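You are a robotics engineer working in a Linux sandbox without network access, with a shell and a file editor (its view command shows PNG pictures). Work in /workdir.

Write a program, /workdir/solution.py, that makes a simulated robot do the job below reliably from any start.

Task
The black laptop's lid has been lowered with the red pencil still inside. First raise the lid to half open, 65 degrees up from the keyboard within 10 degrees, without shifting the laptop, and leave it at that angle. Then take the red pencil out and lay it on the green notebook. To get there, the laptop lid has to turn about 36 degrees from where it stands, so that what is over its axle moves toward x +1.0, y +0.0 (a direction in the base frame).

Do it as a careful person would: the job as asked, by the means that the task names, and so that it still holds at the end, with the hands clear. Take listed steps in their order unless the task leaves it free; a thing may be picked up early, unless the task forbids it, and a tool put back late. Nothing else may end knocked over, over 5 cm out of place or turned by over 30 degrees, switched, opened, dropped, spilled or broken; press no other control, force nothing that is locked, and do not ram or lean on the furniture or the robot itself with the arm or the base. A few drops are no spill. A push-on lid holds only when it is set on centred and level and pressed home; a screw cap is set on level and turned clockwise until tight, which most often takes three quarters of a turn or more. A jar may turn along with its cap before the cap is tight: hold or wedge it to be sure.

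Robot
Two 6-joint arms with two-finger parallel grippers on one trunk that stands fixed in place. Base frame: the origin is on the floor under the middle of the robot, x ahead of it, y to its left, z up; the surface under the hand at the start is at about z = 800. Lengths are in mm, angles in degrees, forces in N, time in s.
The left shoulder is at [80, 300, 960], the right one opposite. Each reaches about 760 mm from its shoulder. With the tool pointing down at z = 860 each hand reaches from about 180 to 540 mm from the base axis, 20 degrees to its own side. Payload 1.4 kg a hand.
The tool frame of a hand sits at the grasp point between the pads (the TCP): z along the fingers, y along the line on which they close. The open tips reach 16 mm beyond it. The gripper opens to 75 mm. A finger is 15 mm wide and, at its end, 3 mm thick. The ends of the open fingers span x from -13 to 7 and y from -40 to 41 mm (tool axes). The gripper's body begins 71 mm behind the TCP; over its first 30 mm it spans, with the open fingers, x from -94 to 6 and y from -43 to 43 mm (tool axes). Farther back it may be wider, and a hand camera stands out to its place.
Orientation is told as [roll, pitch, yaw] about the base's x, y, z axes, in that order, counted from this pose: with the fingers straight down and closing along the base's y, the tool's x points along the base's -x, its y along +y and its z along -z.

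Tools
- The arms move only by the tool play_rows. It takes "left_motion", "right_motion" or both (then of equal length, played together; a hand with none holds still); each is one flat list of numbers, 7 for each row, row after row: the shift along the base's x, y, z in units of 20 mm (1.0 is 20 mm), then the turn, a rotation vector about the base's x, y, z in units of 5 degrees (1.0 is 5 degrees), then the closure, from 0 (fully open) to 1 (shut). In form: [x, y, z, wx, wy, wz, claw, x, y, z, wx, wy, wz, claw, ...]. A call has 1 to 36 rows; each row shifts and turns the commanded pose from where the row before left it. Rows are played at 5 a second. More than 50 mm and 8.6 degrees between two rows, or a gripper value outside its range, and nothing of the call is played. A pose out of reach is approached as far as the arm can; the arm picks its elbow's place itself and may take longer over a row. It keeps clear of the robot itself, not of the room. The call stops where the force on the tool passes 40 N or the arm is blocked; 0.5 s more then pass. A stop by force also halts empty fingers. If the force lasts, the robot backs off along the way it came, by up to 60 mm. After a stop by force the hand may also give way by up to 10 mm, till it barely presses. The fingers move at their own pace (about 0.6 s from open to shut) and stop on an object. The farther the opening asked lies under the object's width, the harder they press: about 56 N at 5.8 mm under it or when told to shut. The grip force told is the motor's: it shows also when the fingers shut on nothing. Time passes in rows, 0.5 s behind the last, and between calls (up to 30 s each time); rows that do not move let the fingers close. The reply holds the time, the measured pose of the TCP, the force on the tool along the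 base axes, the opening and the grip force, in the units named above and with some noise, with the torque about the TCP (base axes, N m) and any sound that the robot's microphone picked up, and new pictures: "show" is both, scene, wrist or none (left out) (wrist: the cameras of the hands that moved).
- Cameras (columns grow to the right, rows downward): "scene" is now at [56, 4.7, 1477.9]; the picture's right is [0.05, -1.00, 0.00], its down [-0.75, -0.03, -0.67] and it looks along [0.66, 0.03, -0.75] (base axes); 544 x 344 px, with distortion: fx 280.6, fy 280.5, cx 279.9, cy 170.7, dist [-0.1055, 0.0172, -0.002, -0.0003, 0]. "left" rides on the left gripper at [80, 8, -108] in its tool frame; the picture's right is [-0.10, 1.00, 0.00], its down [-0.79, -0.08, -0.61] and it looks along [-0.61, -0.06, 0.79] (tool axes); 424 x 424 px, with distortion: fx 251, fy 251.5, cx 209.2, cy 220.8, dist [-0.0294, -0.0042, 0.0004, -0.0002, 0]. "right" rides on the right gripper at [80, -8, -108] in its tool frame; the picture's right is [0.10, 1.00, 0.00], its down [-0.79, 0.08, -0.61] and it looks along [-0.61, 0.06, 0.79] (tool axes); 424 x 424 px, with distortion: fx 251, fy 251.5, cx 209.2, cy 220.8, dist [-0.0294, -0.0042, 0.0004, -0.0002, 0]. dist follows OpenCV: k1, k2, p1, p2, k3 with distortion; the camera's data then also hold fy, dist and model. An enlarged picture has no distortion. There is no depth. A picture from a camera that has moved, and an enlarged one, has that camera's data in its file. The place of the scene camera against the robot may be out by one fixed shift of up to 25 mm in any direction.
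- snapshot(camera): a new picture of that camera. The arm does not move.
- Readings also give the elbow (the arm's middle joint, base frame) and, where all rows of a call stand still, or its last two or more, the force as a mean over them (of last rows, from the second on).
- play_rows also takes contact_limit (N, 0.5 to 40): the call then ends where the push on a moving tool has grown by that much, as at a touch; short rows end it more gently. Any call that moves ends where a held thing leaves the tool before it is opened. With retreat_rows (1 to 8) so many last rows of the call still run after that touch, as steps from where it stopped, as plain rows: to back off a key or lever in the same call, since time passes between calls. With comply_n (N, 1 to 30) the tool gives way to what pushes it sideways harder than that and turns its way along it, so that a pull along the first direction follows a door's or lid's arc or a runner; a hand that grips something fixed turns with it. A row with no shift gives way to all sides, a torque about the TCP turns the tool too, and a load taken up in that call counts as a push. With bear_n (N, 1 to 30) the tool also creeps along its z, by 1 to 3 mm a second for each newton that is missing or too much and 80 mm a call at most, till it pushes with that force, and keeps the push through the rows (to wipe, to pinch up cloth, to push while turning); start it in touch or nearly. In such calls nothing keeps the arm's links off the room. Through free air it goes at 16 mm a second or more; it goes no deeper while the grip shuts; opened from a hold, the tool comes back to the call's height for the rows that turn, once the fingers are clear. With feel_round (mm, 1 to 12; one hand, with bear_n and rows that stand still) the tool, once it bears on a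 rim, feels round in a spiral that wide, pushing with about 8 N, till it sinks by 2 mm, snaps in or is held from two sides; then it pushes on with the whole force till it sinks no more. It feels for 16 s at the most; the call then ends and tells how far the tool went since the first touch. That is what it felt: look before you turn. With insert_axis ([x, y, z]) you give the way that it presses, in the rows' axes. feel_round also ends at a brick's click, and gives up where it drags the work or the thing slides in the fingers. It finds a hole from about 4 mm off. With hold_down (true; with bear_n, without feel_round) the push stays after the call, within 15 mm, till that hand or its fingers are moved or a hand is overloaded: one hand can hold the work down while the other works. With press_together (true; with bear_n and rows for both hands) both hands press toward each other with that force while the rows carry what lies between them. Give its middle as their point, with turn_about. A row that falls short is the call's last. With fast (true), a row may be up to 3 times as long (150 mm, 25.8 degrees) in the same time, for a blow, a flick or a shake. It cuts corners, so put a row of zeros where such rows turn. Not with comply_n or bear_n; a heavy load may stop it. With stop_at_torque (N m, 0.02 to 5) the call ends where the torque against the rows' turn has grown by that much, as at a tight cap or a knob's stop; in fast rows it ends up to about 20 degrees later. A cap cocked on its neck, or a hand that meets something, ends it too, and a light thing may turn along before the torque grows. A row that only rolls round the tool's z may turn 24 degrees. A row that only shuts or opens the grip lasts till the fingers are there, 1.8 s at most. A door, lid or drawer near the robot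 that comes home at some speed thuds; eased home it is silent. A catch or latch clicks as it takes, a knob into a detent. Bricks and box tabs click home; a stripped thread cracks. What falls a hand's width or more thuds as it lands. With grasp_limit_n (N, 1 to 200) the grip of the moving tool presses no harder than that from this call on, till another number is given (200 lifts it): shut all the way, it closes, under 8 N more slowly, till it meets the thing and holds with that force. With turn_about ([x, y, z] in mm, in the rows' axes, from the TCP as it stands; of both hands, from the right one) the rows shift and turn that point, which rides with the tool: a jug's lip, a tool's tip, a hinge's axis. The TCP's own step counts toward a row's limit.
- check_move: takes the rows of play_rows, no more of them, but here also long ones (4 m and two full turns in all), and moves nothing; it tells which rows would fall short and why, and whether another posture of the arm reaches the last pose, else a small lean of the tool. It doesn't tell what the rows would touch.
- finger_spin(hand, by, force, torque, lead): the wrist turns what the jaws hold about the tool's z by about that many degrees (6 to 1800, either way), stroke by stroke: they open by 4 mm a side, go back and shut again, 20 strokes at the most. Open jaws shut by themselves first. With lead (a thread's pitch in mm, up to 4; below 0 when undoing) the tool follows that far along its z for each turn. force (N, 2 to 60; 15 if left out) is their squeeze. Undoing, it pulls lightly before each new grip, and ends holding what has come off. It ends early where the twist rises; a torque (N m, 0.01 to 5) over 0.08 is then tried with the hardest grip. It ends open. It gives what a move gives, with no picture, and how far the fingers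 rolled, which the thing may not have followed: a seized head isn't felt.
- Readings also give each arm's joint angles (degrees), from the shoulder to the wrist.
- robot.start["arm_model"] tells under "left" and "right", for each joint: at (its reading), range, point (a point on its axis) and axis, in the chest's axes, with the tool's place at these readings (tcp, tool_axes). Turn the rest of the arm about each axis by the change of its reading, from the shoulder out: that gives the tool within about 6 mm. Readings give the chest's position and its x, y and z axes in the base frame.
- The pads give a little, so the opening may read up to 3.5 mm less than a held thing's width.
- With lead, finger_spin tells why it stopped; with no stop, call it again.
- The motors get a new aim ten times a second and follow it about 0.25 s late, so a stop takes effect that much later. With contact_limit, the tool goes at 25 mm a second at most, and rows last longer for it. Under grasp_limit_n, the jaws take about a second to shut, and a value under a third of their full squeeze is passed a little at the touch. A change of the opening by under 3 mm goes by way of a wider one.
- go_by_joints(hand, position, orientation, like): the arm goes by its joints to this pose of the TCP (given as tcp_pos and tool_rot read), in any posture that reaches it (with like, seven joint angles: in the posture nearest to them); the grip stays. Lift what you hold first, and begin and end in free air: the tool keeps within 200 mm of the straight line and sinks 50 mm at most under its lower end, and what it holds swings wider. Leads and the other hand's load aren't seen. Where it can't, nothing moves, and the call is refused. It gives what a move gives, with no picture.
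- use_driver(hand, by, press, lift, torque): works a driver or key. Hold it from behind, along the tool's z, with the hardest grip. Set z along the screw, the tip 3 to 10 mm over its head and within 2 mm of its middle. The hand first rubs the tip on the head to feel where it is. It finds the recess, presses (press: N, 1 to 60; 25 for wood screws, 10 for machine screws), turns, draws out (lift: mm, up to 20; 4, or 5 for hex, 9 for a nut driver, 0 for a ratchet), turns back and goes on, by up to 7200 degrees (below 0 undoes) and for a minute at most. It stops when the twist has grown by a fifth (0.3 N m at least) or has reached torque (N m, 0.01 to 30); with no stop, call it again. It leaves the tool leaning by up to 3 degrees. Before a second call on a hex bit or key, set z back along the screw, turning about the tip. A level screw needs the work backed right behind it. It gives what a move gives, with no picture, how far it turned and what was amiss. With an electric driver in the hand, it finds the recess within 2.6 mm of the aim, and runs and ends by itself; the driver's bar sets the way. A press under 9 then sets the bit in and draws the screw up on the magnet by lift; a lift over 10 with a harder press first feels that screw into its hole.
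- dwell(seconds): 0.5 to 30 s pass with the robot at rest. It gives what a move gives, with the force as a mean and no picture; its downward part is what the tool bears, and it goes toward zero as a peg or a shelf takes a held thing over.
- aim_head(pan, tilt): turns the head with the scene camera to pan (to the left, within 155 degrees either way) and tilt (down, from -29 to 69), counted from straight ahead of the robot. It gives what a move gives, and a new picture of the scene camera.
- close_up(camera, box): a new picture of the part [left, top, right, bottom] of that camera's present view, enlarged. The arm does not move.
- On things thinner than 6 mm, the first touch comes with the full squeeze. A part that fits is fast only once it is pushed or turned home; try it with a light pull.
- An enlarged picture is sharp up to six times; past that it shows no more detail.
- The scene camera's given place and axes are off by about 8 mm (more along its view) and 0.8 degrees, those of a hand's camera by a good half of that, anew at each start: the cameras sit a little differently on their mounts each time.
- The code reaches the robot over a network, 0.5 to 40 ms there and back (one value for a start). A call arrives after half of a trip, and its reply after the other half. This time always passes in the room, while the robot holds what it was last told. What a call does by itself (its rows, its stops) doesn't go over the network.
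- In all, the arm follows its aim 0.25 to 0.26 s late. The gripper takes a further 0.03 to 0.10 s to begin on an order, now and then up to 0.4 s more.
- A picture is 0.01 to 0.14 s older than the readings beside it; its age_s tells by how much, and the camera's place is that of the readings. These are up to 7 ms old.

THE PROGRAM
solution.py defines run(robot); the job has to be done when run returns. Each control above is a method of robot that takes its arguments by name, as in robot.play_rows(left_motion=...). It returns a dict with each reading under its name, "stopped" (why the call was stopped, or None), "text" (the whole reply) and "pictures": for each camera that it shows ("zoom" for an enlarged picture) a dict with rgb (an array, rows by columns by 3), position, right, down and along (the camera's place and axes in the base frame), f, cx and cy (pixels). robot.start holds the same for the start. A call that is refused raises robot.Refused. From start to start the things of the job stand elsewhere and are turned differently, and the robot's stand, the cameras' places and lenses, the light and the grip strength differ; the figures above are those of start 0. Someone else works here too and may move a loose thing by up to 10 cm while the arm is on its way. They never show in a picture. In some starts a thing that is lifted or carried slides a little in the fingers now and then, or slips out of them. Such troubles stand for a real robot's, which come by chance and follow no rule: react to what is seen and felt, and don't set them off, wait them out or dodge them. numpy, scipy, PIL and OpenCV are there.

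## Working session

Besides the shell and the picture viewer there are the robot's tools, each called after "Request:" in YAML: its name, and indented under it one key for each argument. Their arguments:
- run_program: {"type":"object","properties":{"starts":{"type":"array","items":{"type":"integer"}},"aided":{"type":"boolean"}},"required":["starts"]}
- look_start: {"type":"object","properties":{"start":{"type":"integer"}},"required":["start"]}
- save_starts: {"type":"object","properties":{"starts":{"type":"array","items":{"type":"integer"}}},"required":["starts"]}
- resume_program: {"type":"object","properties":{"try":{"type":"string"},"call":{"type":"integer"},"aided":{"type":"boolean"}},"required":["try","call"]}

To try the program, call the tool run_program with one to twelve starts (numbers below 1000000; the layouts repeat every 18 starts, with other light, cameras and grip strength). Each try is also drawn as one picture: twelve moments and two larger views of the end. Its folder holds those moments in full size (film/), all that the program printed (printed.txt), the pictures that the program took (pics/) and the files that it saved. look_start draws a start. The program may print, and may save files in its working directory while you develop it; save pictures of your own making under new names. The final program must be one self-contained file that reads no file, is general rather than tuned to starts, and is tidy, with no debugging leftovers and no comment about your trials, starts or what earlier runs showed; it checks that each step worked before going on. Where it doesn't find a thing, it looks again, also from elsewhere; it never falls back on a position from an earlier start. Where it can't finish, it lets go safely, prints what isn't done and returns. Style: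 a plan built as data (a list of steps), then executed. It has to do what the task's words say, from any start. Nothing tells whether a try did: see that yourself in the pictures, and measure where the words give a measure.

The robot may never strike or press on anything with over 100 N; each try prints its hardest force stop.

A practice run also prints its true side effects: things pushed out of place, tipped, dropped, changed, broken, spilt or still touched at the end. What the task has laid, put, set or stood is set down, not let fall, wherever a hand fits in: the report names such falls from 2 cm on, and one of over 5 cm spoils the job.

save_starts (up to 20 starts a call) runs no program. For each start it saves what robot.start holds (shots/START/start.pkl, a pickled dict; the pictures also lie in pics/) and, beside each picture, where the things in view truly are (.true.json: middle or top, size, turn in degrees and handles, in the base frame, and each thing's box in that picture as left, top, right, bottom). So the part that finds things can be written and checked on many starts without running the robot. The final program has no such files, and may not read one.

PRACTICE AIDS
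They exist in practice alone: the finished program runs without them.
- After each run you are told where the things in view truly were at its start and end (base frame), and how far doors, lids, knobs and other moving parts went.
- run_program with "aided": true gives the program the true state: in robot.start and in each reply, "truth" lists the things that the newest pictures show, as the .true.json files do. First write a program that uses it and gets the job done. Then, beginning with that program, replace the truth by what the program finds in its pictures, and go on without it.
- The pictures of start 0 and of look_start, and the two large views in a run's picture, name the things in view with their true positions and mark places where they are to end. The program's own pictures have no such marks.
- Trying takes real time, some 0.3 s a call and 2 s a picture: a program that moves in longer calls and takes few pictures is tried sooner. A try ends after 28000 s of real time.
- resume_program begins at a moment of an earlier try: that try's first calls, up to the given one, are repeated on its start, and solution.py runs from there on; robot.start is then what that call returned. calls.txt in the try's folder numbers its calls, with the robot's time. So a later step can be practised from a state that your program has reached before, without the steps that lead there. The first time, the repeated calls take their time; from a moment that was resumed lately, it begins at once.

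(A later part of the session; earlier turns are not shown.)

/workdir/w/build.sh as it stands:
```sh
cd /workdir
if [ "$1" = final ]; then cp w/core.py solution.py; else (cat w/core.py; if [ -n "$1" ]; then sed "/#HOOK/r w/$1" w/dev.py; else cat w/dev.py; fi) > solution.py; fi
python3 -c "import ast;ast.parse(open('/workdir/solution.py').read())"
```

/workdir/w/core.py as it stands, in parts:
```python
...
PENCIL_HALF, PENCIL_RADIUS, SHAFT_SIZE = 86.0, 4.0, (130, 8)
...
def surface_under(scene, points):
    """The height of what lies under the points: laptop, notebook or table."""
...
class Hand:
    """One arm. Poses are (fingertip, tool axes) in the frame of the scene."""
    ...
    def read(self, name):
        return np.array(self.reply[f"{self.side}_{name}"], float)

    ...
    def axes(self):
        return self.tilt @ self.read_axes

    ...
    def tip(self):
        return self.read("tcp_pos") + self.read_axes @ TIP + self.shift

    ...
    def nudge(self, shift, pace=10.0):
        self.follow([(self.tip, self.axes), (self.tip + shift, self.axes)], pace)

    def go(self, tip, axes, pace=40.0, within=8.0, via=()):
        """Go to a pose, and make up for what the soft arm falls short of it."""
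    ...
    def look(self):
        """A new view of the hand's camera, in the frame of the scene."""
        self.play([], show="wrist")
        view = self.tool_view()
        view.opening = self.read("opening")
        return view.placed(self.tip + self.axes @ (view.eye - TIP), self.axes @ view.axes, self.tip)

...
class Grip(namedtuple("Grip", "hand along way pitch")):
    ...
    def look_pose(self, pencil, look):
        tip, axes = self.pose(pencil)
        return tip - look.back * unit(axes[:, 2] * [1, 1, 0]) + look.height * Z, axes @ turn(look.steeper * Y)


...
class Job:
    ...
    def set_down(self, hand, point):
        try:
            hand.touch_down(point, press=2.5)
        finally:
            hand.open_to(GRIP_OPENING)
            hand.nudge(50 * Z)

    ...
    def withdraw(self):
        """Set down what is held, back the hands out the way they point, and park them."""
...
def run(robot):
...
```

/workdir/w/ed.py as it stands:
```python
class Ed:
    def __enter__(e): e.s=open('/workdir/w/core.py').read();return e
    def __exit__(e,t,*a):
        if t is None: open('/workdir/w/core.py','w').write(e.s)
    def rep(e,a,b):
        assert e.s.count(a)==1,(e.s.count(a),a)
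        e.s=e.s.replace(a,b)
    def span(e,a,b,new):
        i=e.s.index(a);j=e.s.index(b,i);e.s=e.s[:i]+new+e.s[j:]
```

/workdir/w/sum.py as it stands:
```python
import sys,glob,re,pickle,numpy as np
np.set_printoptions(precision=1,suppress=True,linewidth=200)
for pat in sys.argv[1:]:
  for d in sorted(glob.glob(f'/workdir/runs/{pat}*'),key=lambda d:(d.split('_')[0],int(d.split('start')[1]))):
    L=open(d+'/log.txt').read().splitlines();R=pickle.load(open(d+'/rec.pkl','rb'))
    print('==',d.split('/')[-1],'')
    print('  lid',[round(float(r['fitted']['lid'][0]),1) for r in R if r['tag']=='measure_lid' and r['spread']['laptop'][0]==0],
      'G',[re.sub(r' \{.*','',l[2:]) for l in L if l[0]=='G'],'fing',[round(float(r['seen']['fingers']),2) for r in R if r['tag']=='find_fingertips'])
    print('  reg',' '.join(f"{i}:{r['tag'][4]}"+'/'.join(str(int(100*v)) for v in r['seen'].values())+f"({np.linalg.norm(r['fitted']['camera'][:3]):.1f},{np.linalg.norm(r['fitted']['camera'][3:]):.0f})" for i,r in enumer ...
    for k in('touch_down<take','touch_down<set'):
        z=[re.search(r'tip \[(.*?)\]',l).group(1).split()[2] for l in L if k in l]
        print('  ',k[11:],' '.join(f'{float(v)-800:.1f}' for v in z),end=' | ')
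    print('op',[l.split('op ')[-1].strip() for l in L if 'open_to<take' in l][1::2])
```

Request:
run_program:
  starts: [62,63,64,65,67]

```text
start 62: the program ran to its end; ended at 138 s after 86 calls; force stops 0; side effects: none; picture: runs/014_start62/film.png
truly, at the start (base frame, mm): laptop lid middle [567.0, -160.0, 896.0], turned to 29.0 degrees (shut 0.0, open 130.0); pencil middle [480.0, -88.0, 834.0], turned 0.0 degrees; notebook middle [447.0, 209.0, 806.0], turned -65.0 degrees; touchpad menu button middle [442.0, -184.0, 831.0], slid to -0.0 (shut 0.0, open 1.0); touchpad click button middle [442.0, -136.0, 830.0], slid to -0.0 (shut 0.0, open 1.0); right arrow key middle [530.0, -311.0, 831.0], slid to -0.0 (shut 0.0, open 2.0); down arrow key middle [530.0, -291.0, 831.0], slid to -0.0 (shut 0.0, open 2.0); touchpad middle [479.0, -160.0, 830.0], slid to -0.0 (shut 0.0, open 0.0); left arrow key middle [530.0, -272.0, 831.0], slid to -0.0 (shut 0.0, open 2.0); second control key middle [530.0, -251.0, 831.0], slid to -0.0 (shut 0.0, open 2.0); menu key middle [530.0, -229.0, 831.0], slid to -0.0 (shut 0.0, open 2.0); second alt key middle [530.0, -209.0, 830.0], slid to -0.0 (shut 0.0, open 2.0); second shift key middle [550.0, -265.0, 831.0], slid to -0.0 (shut 0.0, open 2.0); slash key middle [550.0, -239.0, 831.0], slid to -0.0 (shut 0.0, open 2.0); full stop key middle [550.0, -220.0, 831.0], slid to -0.0 (shut 0.0, open 2.0); comma key middle [550.0, -201.0, 831.0], slid to -0.0 (shut 0.0, open 2.0)
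truly, at the end (base frame, mm): laptop lid middle [625.0, -159.0, 943.0], turned to 64.2 degrees (shut 0.0, open 130.0); pencil middle [439.0, 202.0, 817.0], turned 25.0 degrees; notebook middle [447.0, 209.0, 806.0], turned -65.0 degrees; right arrow key middle [530.0, -311.0, 831.0], slid to -0.0 (shut 0.0, open 2.0); down arrow key middle [530.0, -291.0, 831.0], slid to -0.0 (shut 0.0, open 2.0); end key middle [550.0, -311.0, 831.0], slid to -0.0 (shut 0.0, open 2.0); left arrow key middle [530.0, -272.0, 831.0], slid to -0.0 (shut 0.0, open 2.0); touchpad menu button middle [442.0, -184.0, 831.0], slid to -0.0 (shut 0.0, open 1.0); up arrow key middle [550.0, -291.0, 831.0], slid to -0.0 (shut 0.0, open 2.0); page down key middle [569.0, -311.0, 831.0], slid to -0.0 (shut 0.0, open 2.0); second control key middle [530.0, -251.0, 831.0], slid to -0.0 (shut 0.0, open 2.0); second shift key middle [550.0, -265.0, 831.0], slid to -0.0 (shut 0.0, open 2.0); memory card middle [610.0, -394.0, 821.0], turned 0.0 degrees; menu key middle [530.0, -229.0, 831.0], slid to -0.0 (shut 0.0, open 2.0); enter key middle [569.0, -280.0, 831.0], slid to -0.0 (shut 0.0, open 2.0); page up key middle [588.0, -311.0, 831.0], slid to -0.0 (shut 0.0, open 2.0)
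truly, parts that move: laptop lid turns from 0 (shut) to 130 (open) degrees: 29 at the start, 29 to 64.3 on the way, 64.2 at the end; touchpad menu button slides from 0 (shut) to 1 (open) mm: -0 at the start, -0 to -0 on the way, -0 at the end; touchpad click button slides from 0 (shut) to 1 (open) mm: -0 at the start, -0 to -0 on the way, -0 at the end; right arrow key slides from 0 (shut) to 2 (open) mm: -0 at the start, -0 to -0 on the way, -0 at the end; down arrow key slides from 0 (shut) to 2 (open) mm: -0 at the start, -0 to -0 on the way, -0 at the end; touchpad slides from 0 (shut) to 0 (open) mm: -0 at the start, -0 to -0 on the way, -0 at the end; left arrow key slides from 0 (shut) to 2 (open) mm: -0 at the start, -0 to -0 on the way, -0 at the end; second control key slides from 0 (shut) to 2 (open) mm: -0 at the start, -0 to -0 on the way, -0 at the end
TEST notebook belief off by [-97.6 -21.7]
Done: the lid stands at 64 degrees and the pencil lies on the notebook.

start 63: the program ran to its end; ended at 142 s after 87 calls; force stops 0; side effects: none; picture: runs/014_start63/film.png
truly, at the start (base frame, mm): laptop lid middle [567.0, -160.0, 896.0], turned to 29.0 degrees (shut 0.0, open 130.0); pencil middle [480.0, -88.0, 834.0], turned 0.0 degrees; notebook middle [440.0, 200.0, 806.0], turned -72.0 degrees; touchpad menu button middle [442.0, -184.0, 831.0], slid to -0.0 (shut 0.0, open 1.0); touchpad click button middle [442.0, -136.0, 830.0], slid to -0.0 (shut 0.0, open 1.0); touchpad middle [479.0, -160.0, 830.0], slid to -0.0 (shut 0.0, open 0.0); down arrow key middle [530.0, -291.0, 831.0], slid to -0.0 (shut 0.0, open 2.0); right arrow key middle [530.0, -311.0, 831.0], slid to -0.0 (shut 0.0, open 2.0); left arrow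 key middle [530.0, -272.0, 831.0], slid to -0.0 (shut 0.0, open 2.0); second control key middle [530.0, -251.0, 831.0], slid to -0.0 (shut 0.0, open 2.0); menu key middle [530.0, -229.0, 831.0], slid to -0.0 (shut 0.0, open 2.0); second alt key middle [530.0, -209.0, 830.0], slid to -0.0 (shut 0.0, open 2.0); second shift key middle [550.0, -265.0, 831.0], slid to -0.0 (shut 0.0, open 2.0); slash key middle [550.0, -239.0, 831.0], slid to -0.0 (shut 0.0, open 2.0); full stop key middle [550.0, -220.0, 831.0], slid to -0.0 (shut 0.0, open 2.0); comma key middle [550.0, -201.0, 831.0], slid to -0.0 (shut 0.0, open 2.0)
truly, at the end (base frame, mm): laptop lid middle [624.0, -159.0, 943.0], turned to 64.2 degrees (shut 0.0, open 130.0); pencil middle [432.0, 191.0, 817.0], turned 33.0 degrees; notebook middle [440.0, 200.0, 806.0], turned -72.0 degrees; right arrow key middle [530.0, -311.0, 831.0], slid to -0.0 (shut 0.0, open 2.0); down arrow key middle [530.0, -291.0, 831.0], slid to -0.0 (shut 0.0, open 2.0); touchpad menu button middle [442.0, -184.0, 831.0], slid to -0.0 (shut 0.0, open 1.0); end key middle [549.0, -311.0, 831.0], slid to -0.0 (shut 0.0, open 2.0); left arrow key middle [530.0, -272.0, 831.0], slid to -0.0 (shut 0.0, open 2.0); up arrow key middle [550.0, -291.0, 831.0], slid to -0.0 (shut 0.0, open 2.0); second control key middle [530.0, -251.0, 831.0], slid to -0.0 (shut 0.0, open 2.0); page down key middle [568.0, -311.0, 831.0], slid to -0.0 (shut 0.0, open 2.0); second shift key middle [550.0, -265.0, 831.0], slid to -0.0 (shut 0.0, open 2.0); menu key middle [530.0, -229.0, 831.0], slid to -0.0 (shut 0.0, open 2.0); enter key middle [569.0, -280.0, 831.0], slid to -0.0 (shut 0.0, open 2.0); page up key middle [587.0, -311.0, 831.0], slid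 to -0.0 (shut 0.0, open 2.0); memory card middle [610.0, -394.0, 821.0], turned 0.0 degrees
truly, parts that move: laptop lid turns from 0 (shut) to 130 (open) degrees: 29 at the start, 29 to 64.3 on the way, 64.2 at the end; touchpad menu button slides from 0 (shut) to 1 (open) mm: -0 at the start, -0 to -0 on the way, -0 at the end; touchpad click button slides from 0 (shut) to 1 (open) mm: -0 at the start, -0 to -0 on the way, -0 at the end; touchpad slides from 0 (shut) to 0 (open) mm: -0 at the start, -0 to -0 on the way, -0 at the end; down arrow key slides from 0 (shut) to 2 (open) mm: -0 at the start, -0 to -0 on the way, -0 at the end; right arrow key slides from 0 (shut) to 2 (open) mm: -0 at the start, -0 to -0 on the way, -0 at the end; left arrow key slides from 0 (shut) to 2 (open) mm: -0 at the start, -0 to -0 on the way, -0 at the end; second control key slides from 0 (shut) to 2 (open) mm: -0 at the start, -0 to -0 on the way, -0 at the end
TEST notebook belief off by [-63.  -77.6]
Done: the lid stands at 64 degrees and the pencil lies on the notebook.

start 64: the program ran to its end; ended at 138 s after 86 calls; force stops 0; side effects: none; picture: runs/014_start64/film.png
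truly, at the start (base frame, mm): laptop lid middle [517.0, -160.0, 897.0], turned to 29.2 degrees (shut 0.0, open 130.0); pencil middle [429.0, -88.0, 834.0], turned 0.0 degrees; notebook middle [434.0, 169.0, 806.0], turned -96.0 degrees; touchpad menu button middle [392.0, -184.0, 831.0], slid to -0.0 (shut 0.0, open 1.0); right arrow key middle [480.0, -311.0, 831.0], slid to -0.0 (shut 0.0, open 2.0); down arrow key middle [480.0, -291.0, 831.0], slid to -0.0 (shut 0.0, open 2.0); left arrow key middle [480.0, -272.0, 831.0], slid to -0.0 (shut 0.0, open 2.0); second control key middle [480.0, -251.0, 831.0], slid to -0.0 (shut 0.0, open 2.0); touchpad click button middle [392.0, -136.0, 830.0], slid to -0.0 (shut 0.0, open 1.0); touchpad middle [429.0, -160.0, 830.0], slid to -0.0 (shut 0.0, open 0.0); menu key middle [480.0, -229.0, 831.0], slid to -0.0 (shut 0.0, open 2.0); up arrow key middle [500.0, -291.0, 831.0], slid to -0.0 (shut 0.0, open 2.0); second shift key middle [500.0, -265.0, 831.0], slid to -0.0 (shut 0.0, open 2.0); second alt key middle [480.0, -209.0, 830.0], slid to -0.0 (shut 0.0, open 2.0); slash key middle [500.0, -239.0, 831.0], slid to -0.0 (shut 0.0, open 2.0); full stop key middle [500.0, -220.0, 831.0], slid to -0.0 (shut 0.0, open 2.0)
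truly, at the end (base frame, mm): laptop lid middle [574.0, -159.0, 943.0], turned to 63.9 degrees (shut 0.0, open 130.0); pencil middle [430.0, 165.0, 817.0], turned 9.0 degrees; notebook middle [434.0, 169.0, 806.0], turned -96.0 degrees; right arrow key middle [480.0, -311.0, 831.0], slid to -0.0 (shut 0.0, open 2.0); down arrow key middle [480.0, -291.0, 831.0], slid to -0.0 (shut 0.0, open 2.0); end key middle [500.0, -311.0, 831.0], slid to -0.0 (shut 0.0, open 2.0); left arrow key middle [480.0, -272.0, 831.0], slid to -0.0 (shut 0.0, open 2.0); up arrow key middle [500.0, -291.0, 831.0], slid to -0.0 (shut 0.0, open 2.0); page down key middle [519.0, -311.0, 831.0], slid to -0.0 (shut 0.0, open 2.0); touchpad menu button middle [392.0, -184.0, 831.0], slid to -0.0 (shut 0.0, open 1.0); second control key middle [480.0, -251.0, 831.0], slid to -0.0 (shut 0.0, open 2.0); second shift key middle [500.0, -265.0, 831.0], slid to -0.0 (shut 0.0, open 2.0); memory card middle [560.0, -394.0, 821.0], turned 0.0 degrees; card reader middle [560.0, -375.0, 821.0], turned 0.0 degrees; page up key middle [538.0, -311.0, 831.0], slid to -0.0 (shut 0.0, open 2.0); enter key middle [519.0, -280.0, 831.0], slid to -0.0 (shut 0.0, open 2.0)
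truly, parts that move: laptop lid turns from 0 (shut) to 130 (open) degrees: 29.2 at the start, 29.2 to 64.1 on the way, 63.9 at the end; touchpad menu button slides from 0 (shut) to 1 (open) mm: -0 at the start, -0 to -0 on the way, -0 at the end; right arrow key slides from 0 (shut) to 2 (open) mm: -0 at the start, -0 to -0 on the way, -0 at the end; down arrow key slides from 0 (shut) to 2 (open) mm: -0 at the start, -0 to -0 on the way, -0 at the end; left arrow key slides from 0 (shut) to 2 (open) mm: -0 at the start, -0 to -0 on the way, -0 at the end; second control key slides from 0 (shut) to 2 (open) mm: -0 at the start, -0 to -0 on the way, -0 at the end; touchpad click button slides from 0 (shut) to 1 (open) mm: -0 at the start, -0 to -0 on the way, -0 at the end; touchpad slides from 0 (shut) to 0 (open) mm: -0 at the start, -0 to -0 on the way, -0 at the end
TEST notebook belief off by [-95.3 -30.3]
Done: the lid stands at 64 degrees and the pencil lies on the notebook.

start 65: the program ran to its end; ended at 132 s after 82 calls; force stops 0; side effects: none; picture: runs/014_start65/film.png
truly, at the start (base frame, mm): laptop lid middle [567.0, -210.0, 896.0], turned to 29.0 degrees (shut 0.0, open 130.0); pencil middle [480.0, -138.0, 834.0], turned 0.0 degrees; notebook middle [416.0, 158.0, 806.0], turned -171.0 degrees; touchpad menu button middle [442.0, -234.0, 831.0], slid to -0.0 (shut 0.0, open 1.0); touchpad click button middle [442.0, -186.0, 830.0], slid to -0.0 (shut 0.0, open 1.0); touchpad middle [479.0, -210.0, 830.0], slid to -0.0 (shut 0.0, open 0.0); second control key middle [530.0, -301.0, 831.0], slid to -0.0 (shut 0.0, open 2.0); left arrow key middle [530.0, -322.0, 831.0], slid to -0.0 (shut 0.0, open 2.0);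 menu key middle [530.0, -279.0, 831.0], slid to -0.0 (shut 0.0, open 2.0); down arrow key middle [530.0, -341.0, 831.0], slid to -0.0 (shut 0.0, open 2.0); second alt key middle [530.0, -259.0, 830.0], slid to -0.0 (shut 0.0, open 2.0); right arrow key middle [530.0, -361.0, 831.0], slid to -0.0 (shut 0.0, open 2.0); second shift key middle [550.0, -315.0, 831.0], slid to -0.0 (shut 0.0, open 2.0); slash key middle [550.0, -289.0, 831.0], slid to -0.0 (shut 0.0, open 2.0); full stop key middle [550.0, -270.0, 831.0], slid to -0.0 (shut 0.0, open 2.0); up arrow key middle [550.0, -341.0, 831.0], slid to -0.0 (shut 0.0, open 2.0)
truly, at the end (base frame, mm): laptop lid middle [624.0, -210.0, 944.0], turned to 64.1 degrees (shut 0.0, open 130.0); pencil middle [414.0, 153.0, 817.0], turned 99.0 degrees; notebook middle [416.0, 158.0, 806.0], turned -171.0 degrees; touchpad menu button middle [442.0, -234.0, 831.0], slid to -0.0 (shut 0.0, open 1.0); right arrow key middle [530.0, -361.0, 831.0], slid to -0.0 (shut 0.0, open 2.0); down arrow key middle [530.0, -341.0, 831.0], slid to -0.0 (shut 0.0, open 2.0); left arrow key middle [530.0, -322.0, 831.0], slid to -0.0 (shut 0.0, open 2.0); end key middle [549.0, -361.0, 831.0], slid to -0.0 (shut 0.0, open 2.0); second control key middle [530.0, -301.0, 831.0], slid to -0.0 (shut 0.0, open 2.0); up arrow key middle [549.0, -341.0, 831.0], slid to -0.0 (shut 0.0, open 2.0); menu key middle [530.0, -279.0, 831.0], slid to -0.0 (shut 0.0, open 2.0); second shift key middle [550.0, -315.0, 831.0], slid to -0.0 (shut 0.0, open 2.0); touchpad click button middle [442.0, -186.0, 830.0], slid to -0.0 (shut 0.0, open 1.0); page down key middle [568.0, -361.0, 831.0], slid to -0.0 (shut 0.0, open 2.0); touchpad middle [479.0,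 -210.0, 830.0], slid to -0.0 (shut 0.0, open 0.0); second alt key middle [530.0, -259.0, 830.0], slid to -0.0 (shut 0.0, open 2.0)
truly, parts that move: laptop lid turns from 0 (shut) to 130 (open) degrees: 29 at the start, 29 to 64.3 on the way, 64.1 at the end; touchpad menu button slides from 0 (shut) to 1 (open) mm: -0 at the start, -0 to -0 on the way, -0 at the end; touchpad click button slides from 0 (shut) to 1 (open) mm: -0 at the start, -0 to -0 on the way, -0 at the end; touchpad slides from 0 (shut) to 0 (open) mm: -0 at the start, -0 to -0 on the way, -0 at the end; second control key slides from 0 (shut) to 2 (open) mm: -0 at the start, -0 to -0 on the way, -0 at the end; left arrow key slides from 0 (shut) to 2 (open) mm: -0 at the start, -0 to -0 on the way, -0 at the end; menu key slides from 0 (shut) to 2 (open) mm: -0 at the start, -0 to -0 on the way, -0 at the end; down arrow key slides from 0 (shut) to 2 (open) mm: -0 at the start, -0 to -0 on the way, -0 at the end
TEST notebook belief off by [-51. -86.]
Done: the lid stands at 64 degrees and the pencil lies on the notebook.

start 67: the program ran to its end; ended at 145 s after 88 calls; force stops 0; side effects: none; picture: runs/014_start67/film.png
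truly, at the start (base frame, mm): laptop lid middle [567.0, -160.0, 897.0], turned to 29.2 degrees (shut 0.0, open 130.0); pencil middle [479.0, -88.0, 834.0], turned 0.0 degrees; notebook middle [470.0, 184.0, 806.0], turned -96.0 degrees; touchpad menu button middle [442.0, -184.0, 831.0], slid to -0.0 (shut 0.0, open 1.0); touchpad click button middle [442.0, -136.0, 830.0], slid to -0.0 (shut 0.0, open 1.0); right arrow key middle [530.0, -311.0, 831.0], slid to -0.0 (shut 0.0, open 2.0); down arrow key middle [530.0, -291.0, 831.0], slid to -0.0 (shut 0.0, open 2.0); touchpad middle [479.0, -160.0, 830.0], slid to -0.0 (shut 0.0, open 0.0); left arrow key middle [530.0, -272.0, 831.0], slid to -0.0 (shut 0.0, open 2.0); second control key middle [530.0, -251.0, 831.0], slid to -0.0 (shut 0.0, open 2.0); menu key middle [530.0, -229.0, 831.0], slid to -0.0 (shut 0.0, open 2.0); second alt key middle [530.0, -209.0, 830.0], slid to -0.0 (shut 0.0, open 2.0); end key middle [550.0, -311.0, 831.0], slid to -0.0 (shut 0.0, open 2.0); up arrow key middle [550.0, -291.0, 831.0], slid to -0.0 (shut 0.0, open 2.0); second shift key middle [550.0, -265.0, 831.0], slid to -0.0 (shut 0.0, open 2.0); slash key middle [550.0, -239.0, 831.0], slid to -0.0 (shut 0.0, open 2.0)
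truly, at the end (base frame, mm): laptop lid middle [624.0, -160.0, 944.0], turned to 64.2 degrees (shut 0.0, open 130.0); pencil middle [460.0, 181.0, 817.0], turned -5.0 degrees; notebook middle [470.0, 184.0, 806.0], turned -95.0 degrees; right arrow key middle [530.0, -311.0, 831.0], slid to -0.0 (shut 0.0, open 2.0); touchpad menu button middle [442.0, -184.0, 831.0], slid to -0.0 (shut 0.0, open 1.0); down arrow key middle [530.0, -291.0, 831.0], slid to -0.0 (shut 0.0, open 2.0); left arrow key middle [530.0, -272.0, 831.0], slid to -0.0 (shut 0.0, open 2.0); end key middle [550.0, -311.0, 831.0], slid to -0.0 (shut 0.0, open 2.0); up arrow key middle [550.0, -291.0, 831.0], slid to -0.0 (shut 0.0, open 2.0); second control key middle [530.0, -251.0, 831.0], slid to -0.0 (shut 0.0, open 2.0); page down key middle [569.0, -311.0, 831.0], slid to -0.0 (shut 0.0, open 2.0); second shift key middle [550.0, -265.0, 831.0], slid to -0.0 (shut 0.0, open 2.0); menu key middle [530.0, -229.0, 831.0], slid to -0.0 (shut 0.0, open 2.0); touchpad click button middle [442.0, -136.0, 830.0], slid to -0.0 (shut 0.0, open 1.0); touchpad middle [479.0, -160.0, 830.0], slid to -0.0 (shut 0.0, open 0.0); enter key middle [569.0, -280.0, 831.0], slid to -0.0 (shut 0.0, open 2.0)
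truly, parts that move: laptop lid turns from 0 (shut) to 130 (open) degrees: 29.2 at the start, 29.2 to 64.4 on the way, 64.2 at the end; touchpad menu button slides from 0 (shut) to 1 (open) mm: -0 at the start, -0 to -0 on the way, -0 at the end; touchpad click button slides from 0 (shut) to 1 (open) mm: -0 at the start, -0 to -0 on the way, -0 at the end; right arrow key slides from 0 (shut) to 2 (open) mm: -0 at the start, -0 to -0 on the way, -0 at the end; down arrow key slides from 0 (shut) to 2 (open) mm: -0 at the start, -0 to -0 on the way, -0 at the end; touchpad slides from 0 (shut) to 0 (open) mm: -0 at the start, -0 to -0 on the way, -0 at the end; left arrow key slides from 0 (shut) to 2 (open) mm: -0 at the start, -0 to -0 on the way, -0 at the end; second control key slides from 0 (shut) to 2 (open) mm: -0 at the start, -0 to -0 on the way, -0 at the end
TEST notebook belief off by [-38.8  92.2]
Done: the lid stands at 64 degrees and the pencil lies on the notebook.
```

```bash
cd /workdir; python3 w/sum.py 014 | grep -v "^  lid"; python3 -m pyflakes w/core.py 2>&1 | head; awk 'length>118{print FILENAME": "FNR": "length}' w/core.py; python3 - <<'E'
import re,ast
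s=open('/workdir/w/core.py').read();t=ast.parse(s)
names=set()
for n in ast.walk(t):
    if isinstance(n,(ast.FunctionDef,ast.ClassDef)): names.add(n.name)
for n in t.body:
    if isinstance(n,ast.Assign):
        for x in ast.walk(n.targets[0]):
            if isinstance(x,ast.Name): names.add(x.id)
print('used once:',[n for n in names if len(re.findall(r'\b'+n+r'\b',s))<2])
E
grep -n -i "start\b\|trial\|test\|debug\|earlier" w/core.py | grep "#\|\"\"\"" ; sed -n '/^class Job/,$p' w/core.py | sed -n 1,110p
```

```text
== 014_start62 
  reg 9:r89/94(2.4,22) 10:r93/82(2.5,4) 20:t93/61/83/92/33(2.4,5) 21:t83/61/73/87/0(0.4,2) 22:t75/61/71/92/0(0.2,1) 23:l16/63/83(1.9,12) 24:l8/63/90(2.5,12) 25:l86/45/95(0.5,8) 26:l91/0/0(0.4,2) 27:l0/0/0(0.0,0) 28:l93/0/0(0.4,3)
   take 48.7 42.5 39.5 38.3 36.1 34.3 34.3 33.9 33.8 33.7 |    set 29.6 24.8 23.2 17.8 17.8 16.5 16.4 15.7 | op ['6.0']
== 014_start63 
  reg 9:r97/97(0.7,7) 10:r98/87(0.6,6) 20:t84/55/83/93/0(0.4,8) 21:t74/50/88/98/0(0.4,2) 22:t71/38/83/98/0(0.1,0) 23:l40/62/97(3.7,22) 24:l86/69/90(1.6,8) 25:l83/75/86(0.6,14) 26:l82/0/0(0.8,6) 27:l92/0/0(0.5,5) 28:l88/0/0(0.6,3)
   take 50.2 47.4 43.2 39.5 37.9 36.2 34.0 34.0 33.9 33.8 34.0 |    set 30.3 29.0 27.3 25.6 20.7 19.2 17.8 16.7 16.6 | op ['6.0']
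== 014_start64 
  reg 9:r89/93(2.7,11) 10:r90/70(0.8,8) 20:t87/55/79/88/0(0.6,7) 21:t72/55/76/92/0(0.7,1) 22:t74/44/75/94/0(0.1,1) 23:l0/48/90(3.4,8) 24:l30/40/98(3.5,12) 25:l90/40/89(3.6,12) 26:l88/50/74(0.7,4) 27:l0/50/72(0.4,2) 28:l88/47/82(1.3,3)
   take 48.8 42.7 40.1 37.7 36.5 34.6 34.5 34.5 34.6 34.5 |    set 24.5 22.5 22.6 22.6 19.0 18.4 18.1 17.7 17.8 | op ['6.1']
== 014_start65 
  reg 9:r90/97(6.3,18) 10:r74/83(5.0,16) 19:t87/50/89/94/0(3.5,16) 20:t78/46/78/91/0(1.0,4) 21:t77/44/68/95/0(0.2,3) 22:l47/0/0(2.3,13) 23:l90/0/0(3.4,7) 24:l89/0/0(3.5,9) 25:l80/0/0(1.9,6) 26:l88/0/0(1.8,4) 27:l94/0/0(1.7,4)
   take 46.7 42.9 39.5 37.3 35.9 34.7 34.6 34.6 34.3 |    set 27.8 23.9 23.7 21.4 20.2 18.8 17.8 17.6 17.2 | op ['6.1']
== 014_start67 
  reg 9:r87/90(4.6,21) 10:r89/53(1.7,5) 20:t87/55/78/87/0(2.1,3) 21:t77/55/78/92/0(0.4,2) 22:t71/55/72/90/0(0.1,1) 23:l0/70/90(1.2,2) 24:l88/65/93(1.4,7) 25:l88/65/93(1.4,7) 26:l82/72/92(1.7,8) 27:l87/56/90(1.5,6) 28:l80/55/93(1.5,4)
   take 49.9 48.1 43.4 40.5 38.0 35.6 34.1 34.0 33.4 33.3 33.4 |    set 30.8 25.9 22.0 20.0 17.6 16.1 14.9 14.6 14.3 | op ['6.3']
python3.13: No module named pyflakes
w/core.py: 830: 119
used once: []
class Job:
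    """What is known of the scene, and the steps that work on it."""

    def __init__(self, robot):
        self.robot, self.scene, self.grips = robot, {}, []
        self.hands = [Hand(robot, side) for side in ("left", "right")]
        self.head_error, self.head_view, self.laptop_home = np.zeros(6), None, None

    # Looking

    def head_views(self):
        """Views of the head camera: first the usual one, then from other aims."""
        for pan, tilt in HEAD_AIMS:
            self.head_view = View(self.robot.aim_head(pan=pan, tilt=tilt)["pictures"]["scene"])
            yield self.head_view.moved(self.head_error)

    def views(self):
        """Views of the head camera, then of each hand's camera from above the table."""
        yield from self.head_views()
        for hand in self.hands:
            hand.go(np.array([340, 30 + 100 * hand.sign, TABLE + 240]), attitude(12, 0))
            tied = self.register(hand, hand.look(), ["laptop", "lid"], {"camera": FAR})
            view = hand.look()
            hand.park()
            if tied:
                yield view

    def close_up(self, points):
        """An enlarged view of the head camera round these points."""
        pixels, size = self.head_view.moved(self.head_error).pixels(points), self.head_view.size
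        low = np.clip(pixels.min(0) - 10, 0, size - 40)
        high = np.clip(pixels.max(0) + 10, low + 40, size)
        reply = self.robot.close_up(camera="scene", box=[int(value) for value in (*low, *high)])
        return View(reply["pictures"]["zoom"]).moved(self.head_error)

    def laptop_close_up(self, laptop):
        points = np.vstack([corners((-260, 10), (-200, 200), [TABLE]), corners([-70], (-200, 200), [HINGE + 230])])
        return self.close_up(from_local(laptop, points))

    def closer(self, view, place, half):
        """A view of the head camera enlarged round a place; a hand's view is close enough as it is."""
        if view.opening is not None:
            return view
        return self.close_up([place[0], place[1], 0] + corners((-half, half), (-half, half), [COVER]))

    def adopt(self, fitted, *names):
        self.scene.update({name: fitted[name] for name in names})

    def register(self, hand, view, things, spread, guesses=({},)):
        """Tie the hand to the scene by its view, if the first of the things shows well in it."""
        fits = [match([view], {**self.scene, **guess}, things, spread) for guess in guesses]
        fitted, seen = max(fits, key=lambda fit: fit[1][things[0]])
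        if seen[things[0]] < 0.4:
            return False
        hand.correct(fitted["camera"])
        self.adopt(fitted, *(name for name in spread if name != "camera"))
        return True

    def measure_lid(self, guesses, laptop_spread):
        """Update the lid's angle and the laptop's place from the head camera; False if they don't show."""
        view = self.laptop_close_up(self.scene["laptop"])
        fits = [match([view], {**self.scene, "lid": [guess]}, ["laptop", "lid"],
                      {"lid": [8], "laptop": laptop_spread}) for guess in guesses]
        fitted, seen = max(fits, key=lambda fit: fit[1]["lid"])
        if seen["lid"] < 0.45:
            return False
        self.adopt(fitted, "laptop", "lid")
        return True

    def find_notebook(self):
        for view in self.views():
            guess = find_patch([view], "green", COVER, 2 * NOTEBOOK_HALF)
            fitted, seen = match([self.closer(view, guess, 140)], {"notebook": guess}, ["notebook"],
                                 {"notebook": (8, 8, 4)})
            if seen["notebook"] > 0.5:
                return self.adopt(fitted, "notebook")
        raise Setback("the notebook is not to be seen")

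    def fit_pencil(self, view):
        """Update the pencil's pose from the reddest streak in a view; False if that is no pencil."""
        view, fits = self.closer(view, find_patch([view], "red", COVER, SHAFT_SIZE), 120), []
        for level in (DECK, COVER, TABLE):
            x, y, yaw = find_patch([view], "red", level + PENCIL_RADIUS, SHAFT_SIZE)
            for heading in (yaw, yaw + 180):
                middle = from_local((x, y, heading), -SHAFT.points.mean(0))
                pencil = resting_pencil(self.scene, *middle[:2], heading)
                if abs(pencil[3] - PENCIL_RADIUS - level) < 10:
                    fitted, seen = match([view], {"pencil": pencil}, ["pencil", "eraser"],
                                         {"pencil": (4, 4, 2, 0, 0, 0.1)}, reach=6)
                    if seen["pencil"] > 0.55:
                        fits.append((sum(seen.values()), *fitted["pencil"][:3]))
        if fits:
            self.scene["pencil"] = resting_pencil(self.scene, *max(fits)[1:])
        return bool(fits)

    def find_pencil(self):
        """Search between the keyboard and the notebook first, then in the whole of each view."""
        between = (from_local(self.scene["laptop"], -200 * X)[:2] + self.scene["notebook"][:2]) / 2
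        if not any(self.fit_pencil(self.closer(view, between, 240)) or self.fit_pencil(view)
                   for view in self.views()):
            raise Setback("the pencil is not to be seen")

    # Choosing

    def ease(self, hand, tip, axes):
        """A score for a pose: 25 if the arm has ample reach and room, minus infinity if it has none."""
        room = 3 * clearance(self.scene, tip, axes)
        score = min(25, room, hand.margin(tip, axes)) if room > 0 else 0
        return score if score > 0 else -np.inf
```

```bash
cd /workdir; cat > /tmp/e6.py <<'E'
import sys;sys.path.insert(0,'/workdir/w')
from ed import Ed
with Ed() as e:
    e.rep('''# Keys and touchpad as''','''# The lacquer mirrors what the pencil lies on, so only about this share of its girth looks red.
RED_GIRTH = 0.85
# Keys and touchpad as''')
    e.rep('''        # The lacquer mirrors what it lies on, so only a share of the shaft's girth may look red.
''','')
    e.rep("slopes[best], 0.85])","slopes[best], RED_GIRTH])")
    e.rep("COVER + PENCIL_RADIUS, 0, 1)\n","COVER + PENCIL_RADIUS, 0, RED_GIRTH)\n")
    e.rep('''            hand.go(*grip.look_pose(self.scene["pencil"], look), pace=look.height / 3, within=max(3, look.height / 10))
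''','''            hand.go(*grip.look_pose(self.scene["pencil"], look),
                    pace=look.height / 3, within=max(3, look.height / 10))
''')
    e.span('    def withdraw(self):','Step = namedtuple','''    def withdraw(self):
        """Set down what is held, back the hands out the way they point, and park them."""

        def let_go(hand):
            if hand.holding:
                ground = surface_under(self.scene, hand.tip[None])[0]
                self.set_down(hand, np.array([*hand.tip[:2], ground]))

        def back_out(hand):
            hand.nudge(-60 * hand.axes[:, 2], pace=15)

        at_work = [hand for hand in self.hands if not hand.parked]
        for hand, move in itertools.product(at_work, (let_go, back_out, Hand.park)):
            try:
                move(hand)
            except (Setback, self.robot.Refused) as trouble:
                print(f"While withdrawing: {trouble}.")


''')
    e.rep('''def run(robot):
''','''def run(robot):
    """Carry out the plan. After a setback, get clear and take it up again where the step says."""
''')
E
python3 /tmp/e6.py; bash w/build.sh final; cmp w/core.py solution.py && echo same; awk 'length>118' solution.py | wc -l; grep -n "open(\|pickle\|truth\|print(" solution.py; md5sum solution.py
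```

```text
same
0
924:                print(f"While withdrawing: {trouble}.")
954:            print(f"Could not {step.name}: {trouble}.")
958:                print("Not done: " + "; ".join(names[index:]) + ".")
961:    print(f"Done: the lid stands at {job.scene['lid'][0]:.0f} degrees and the pencil lies on the notebook.")
ed6bb06342c825f1518e4291eb215b84  solution.py
```

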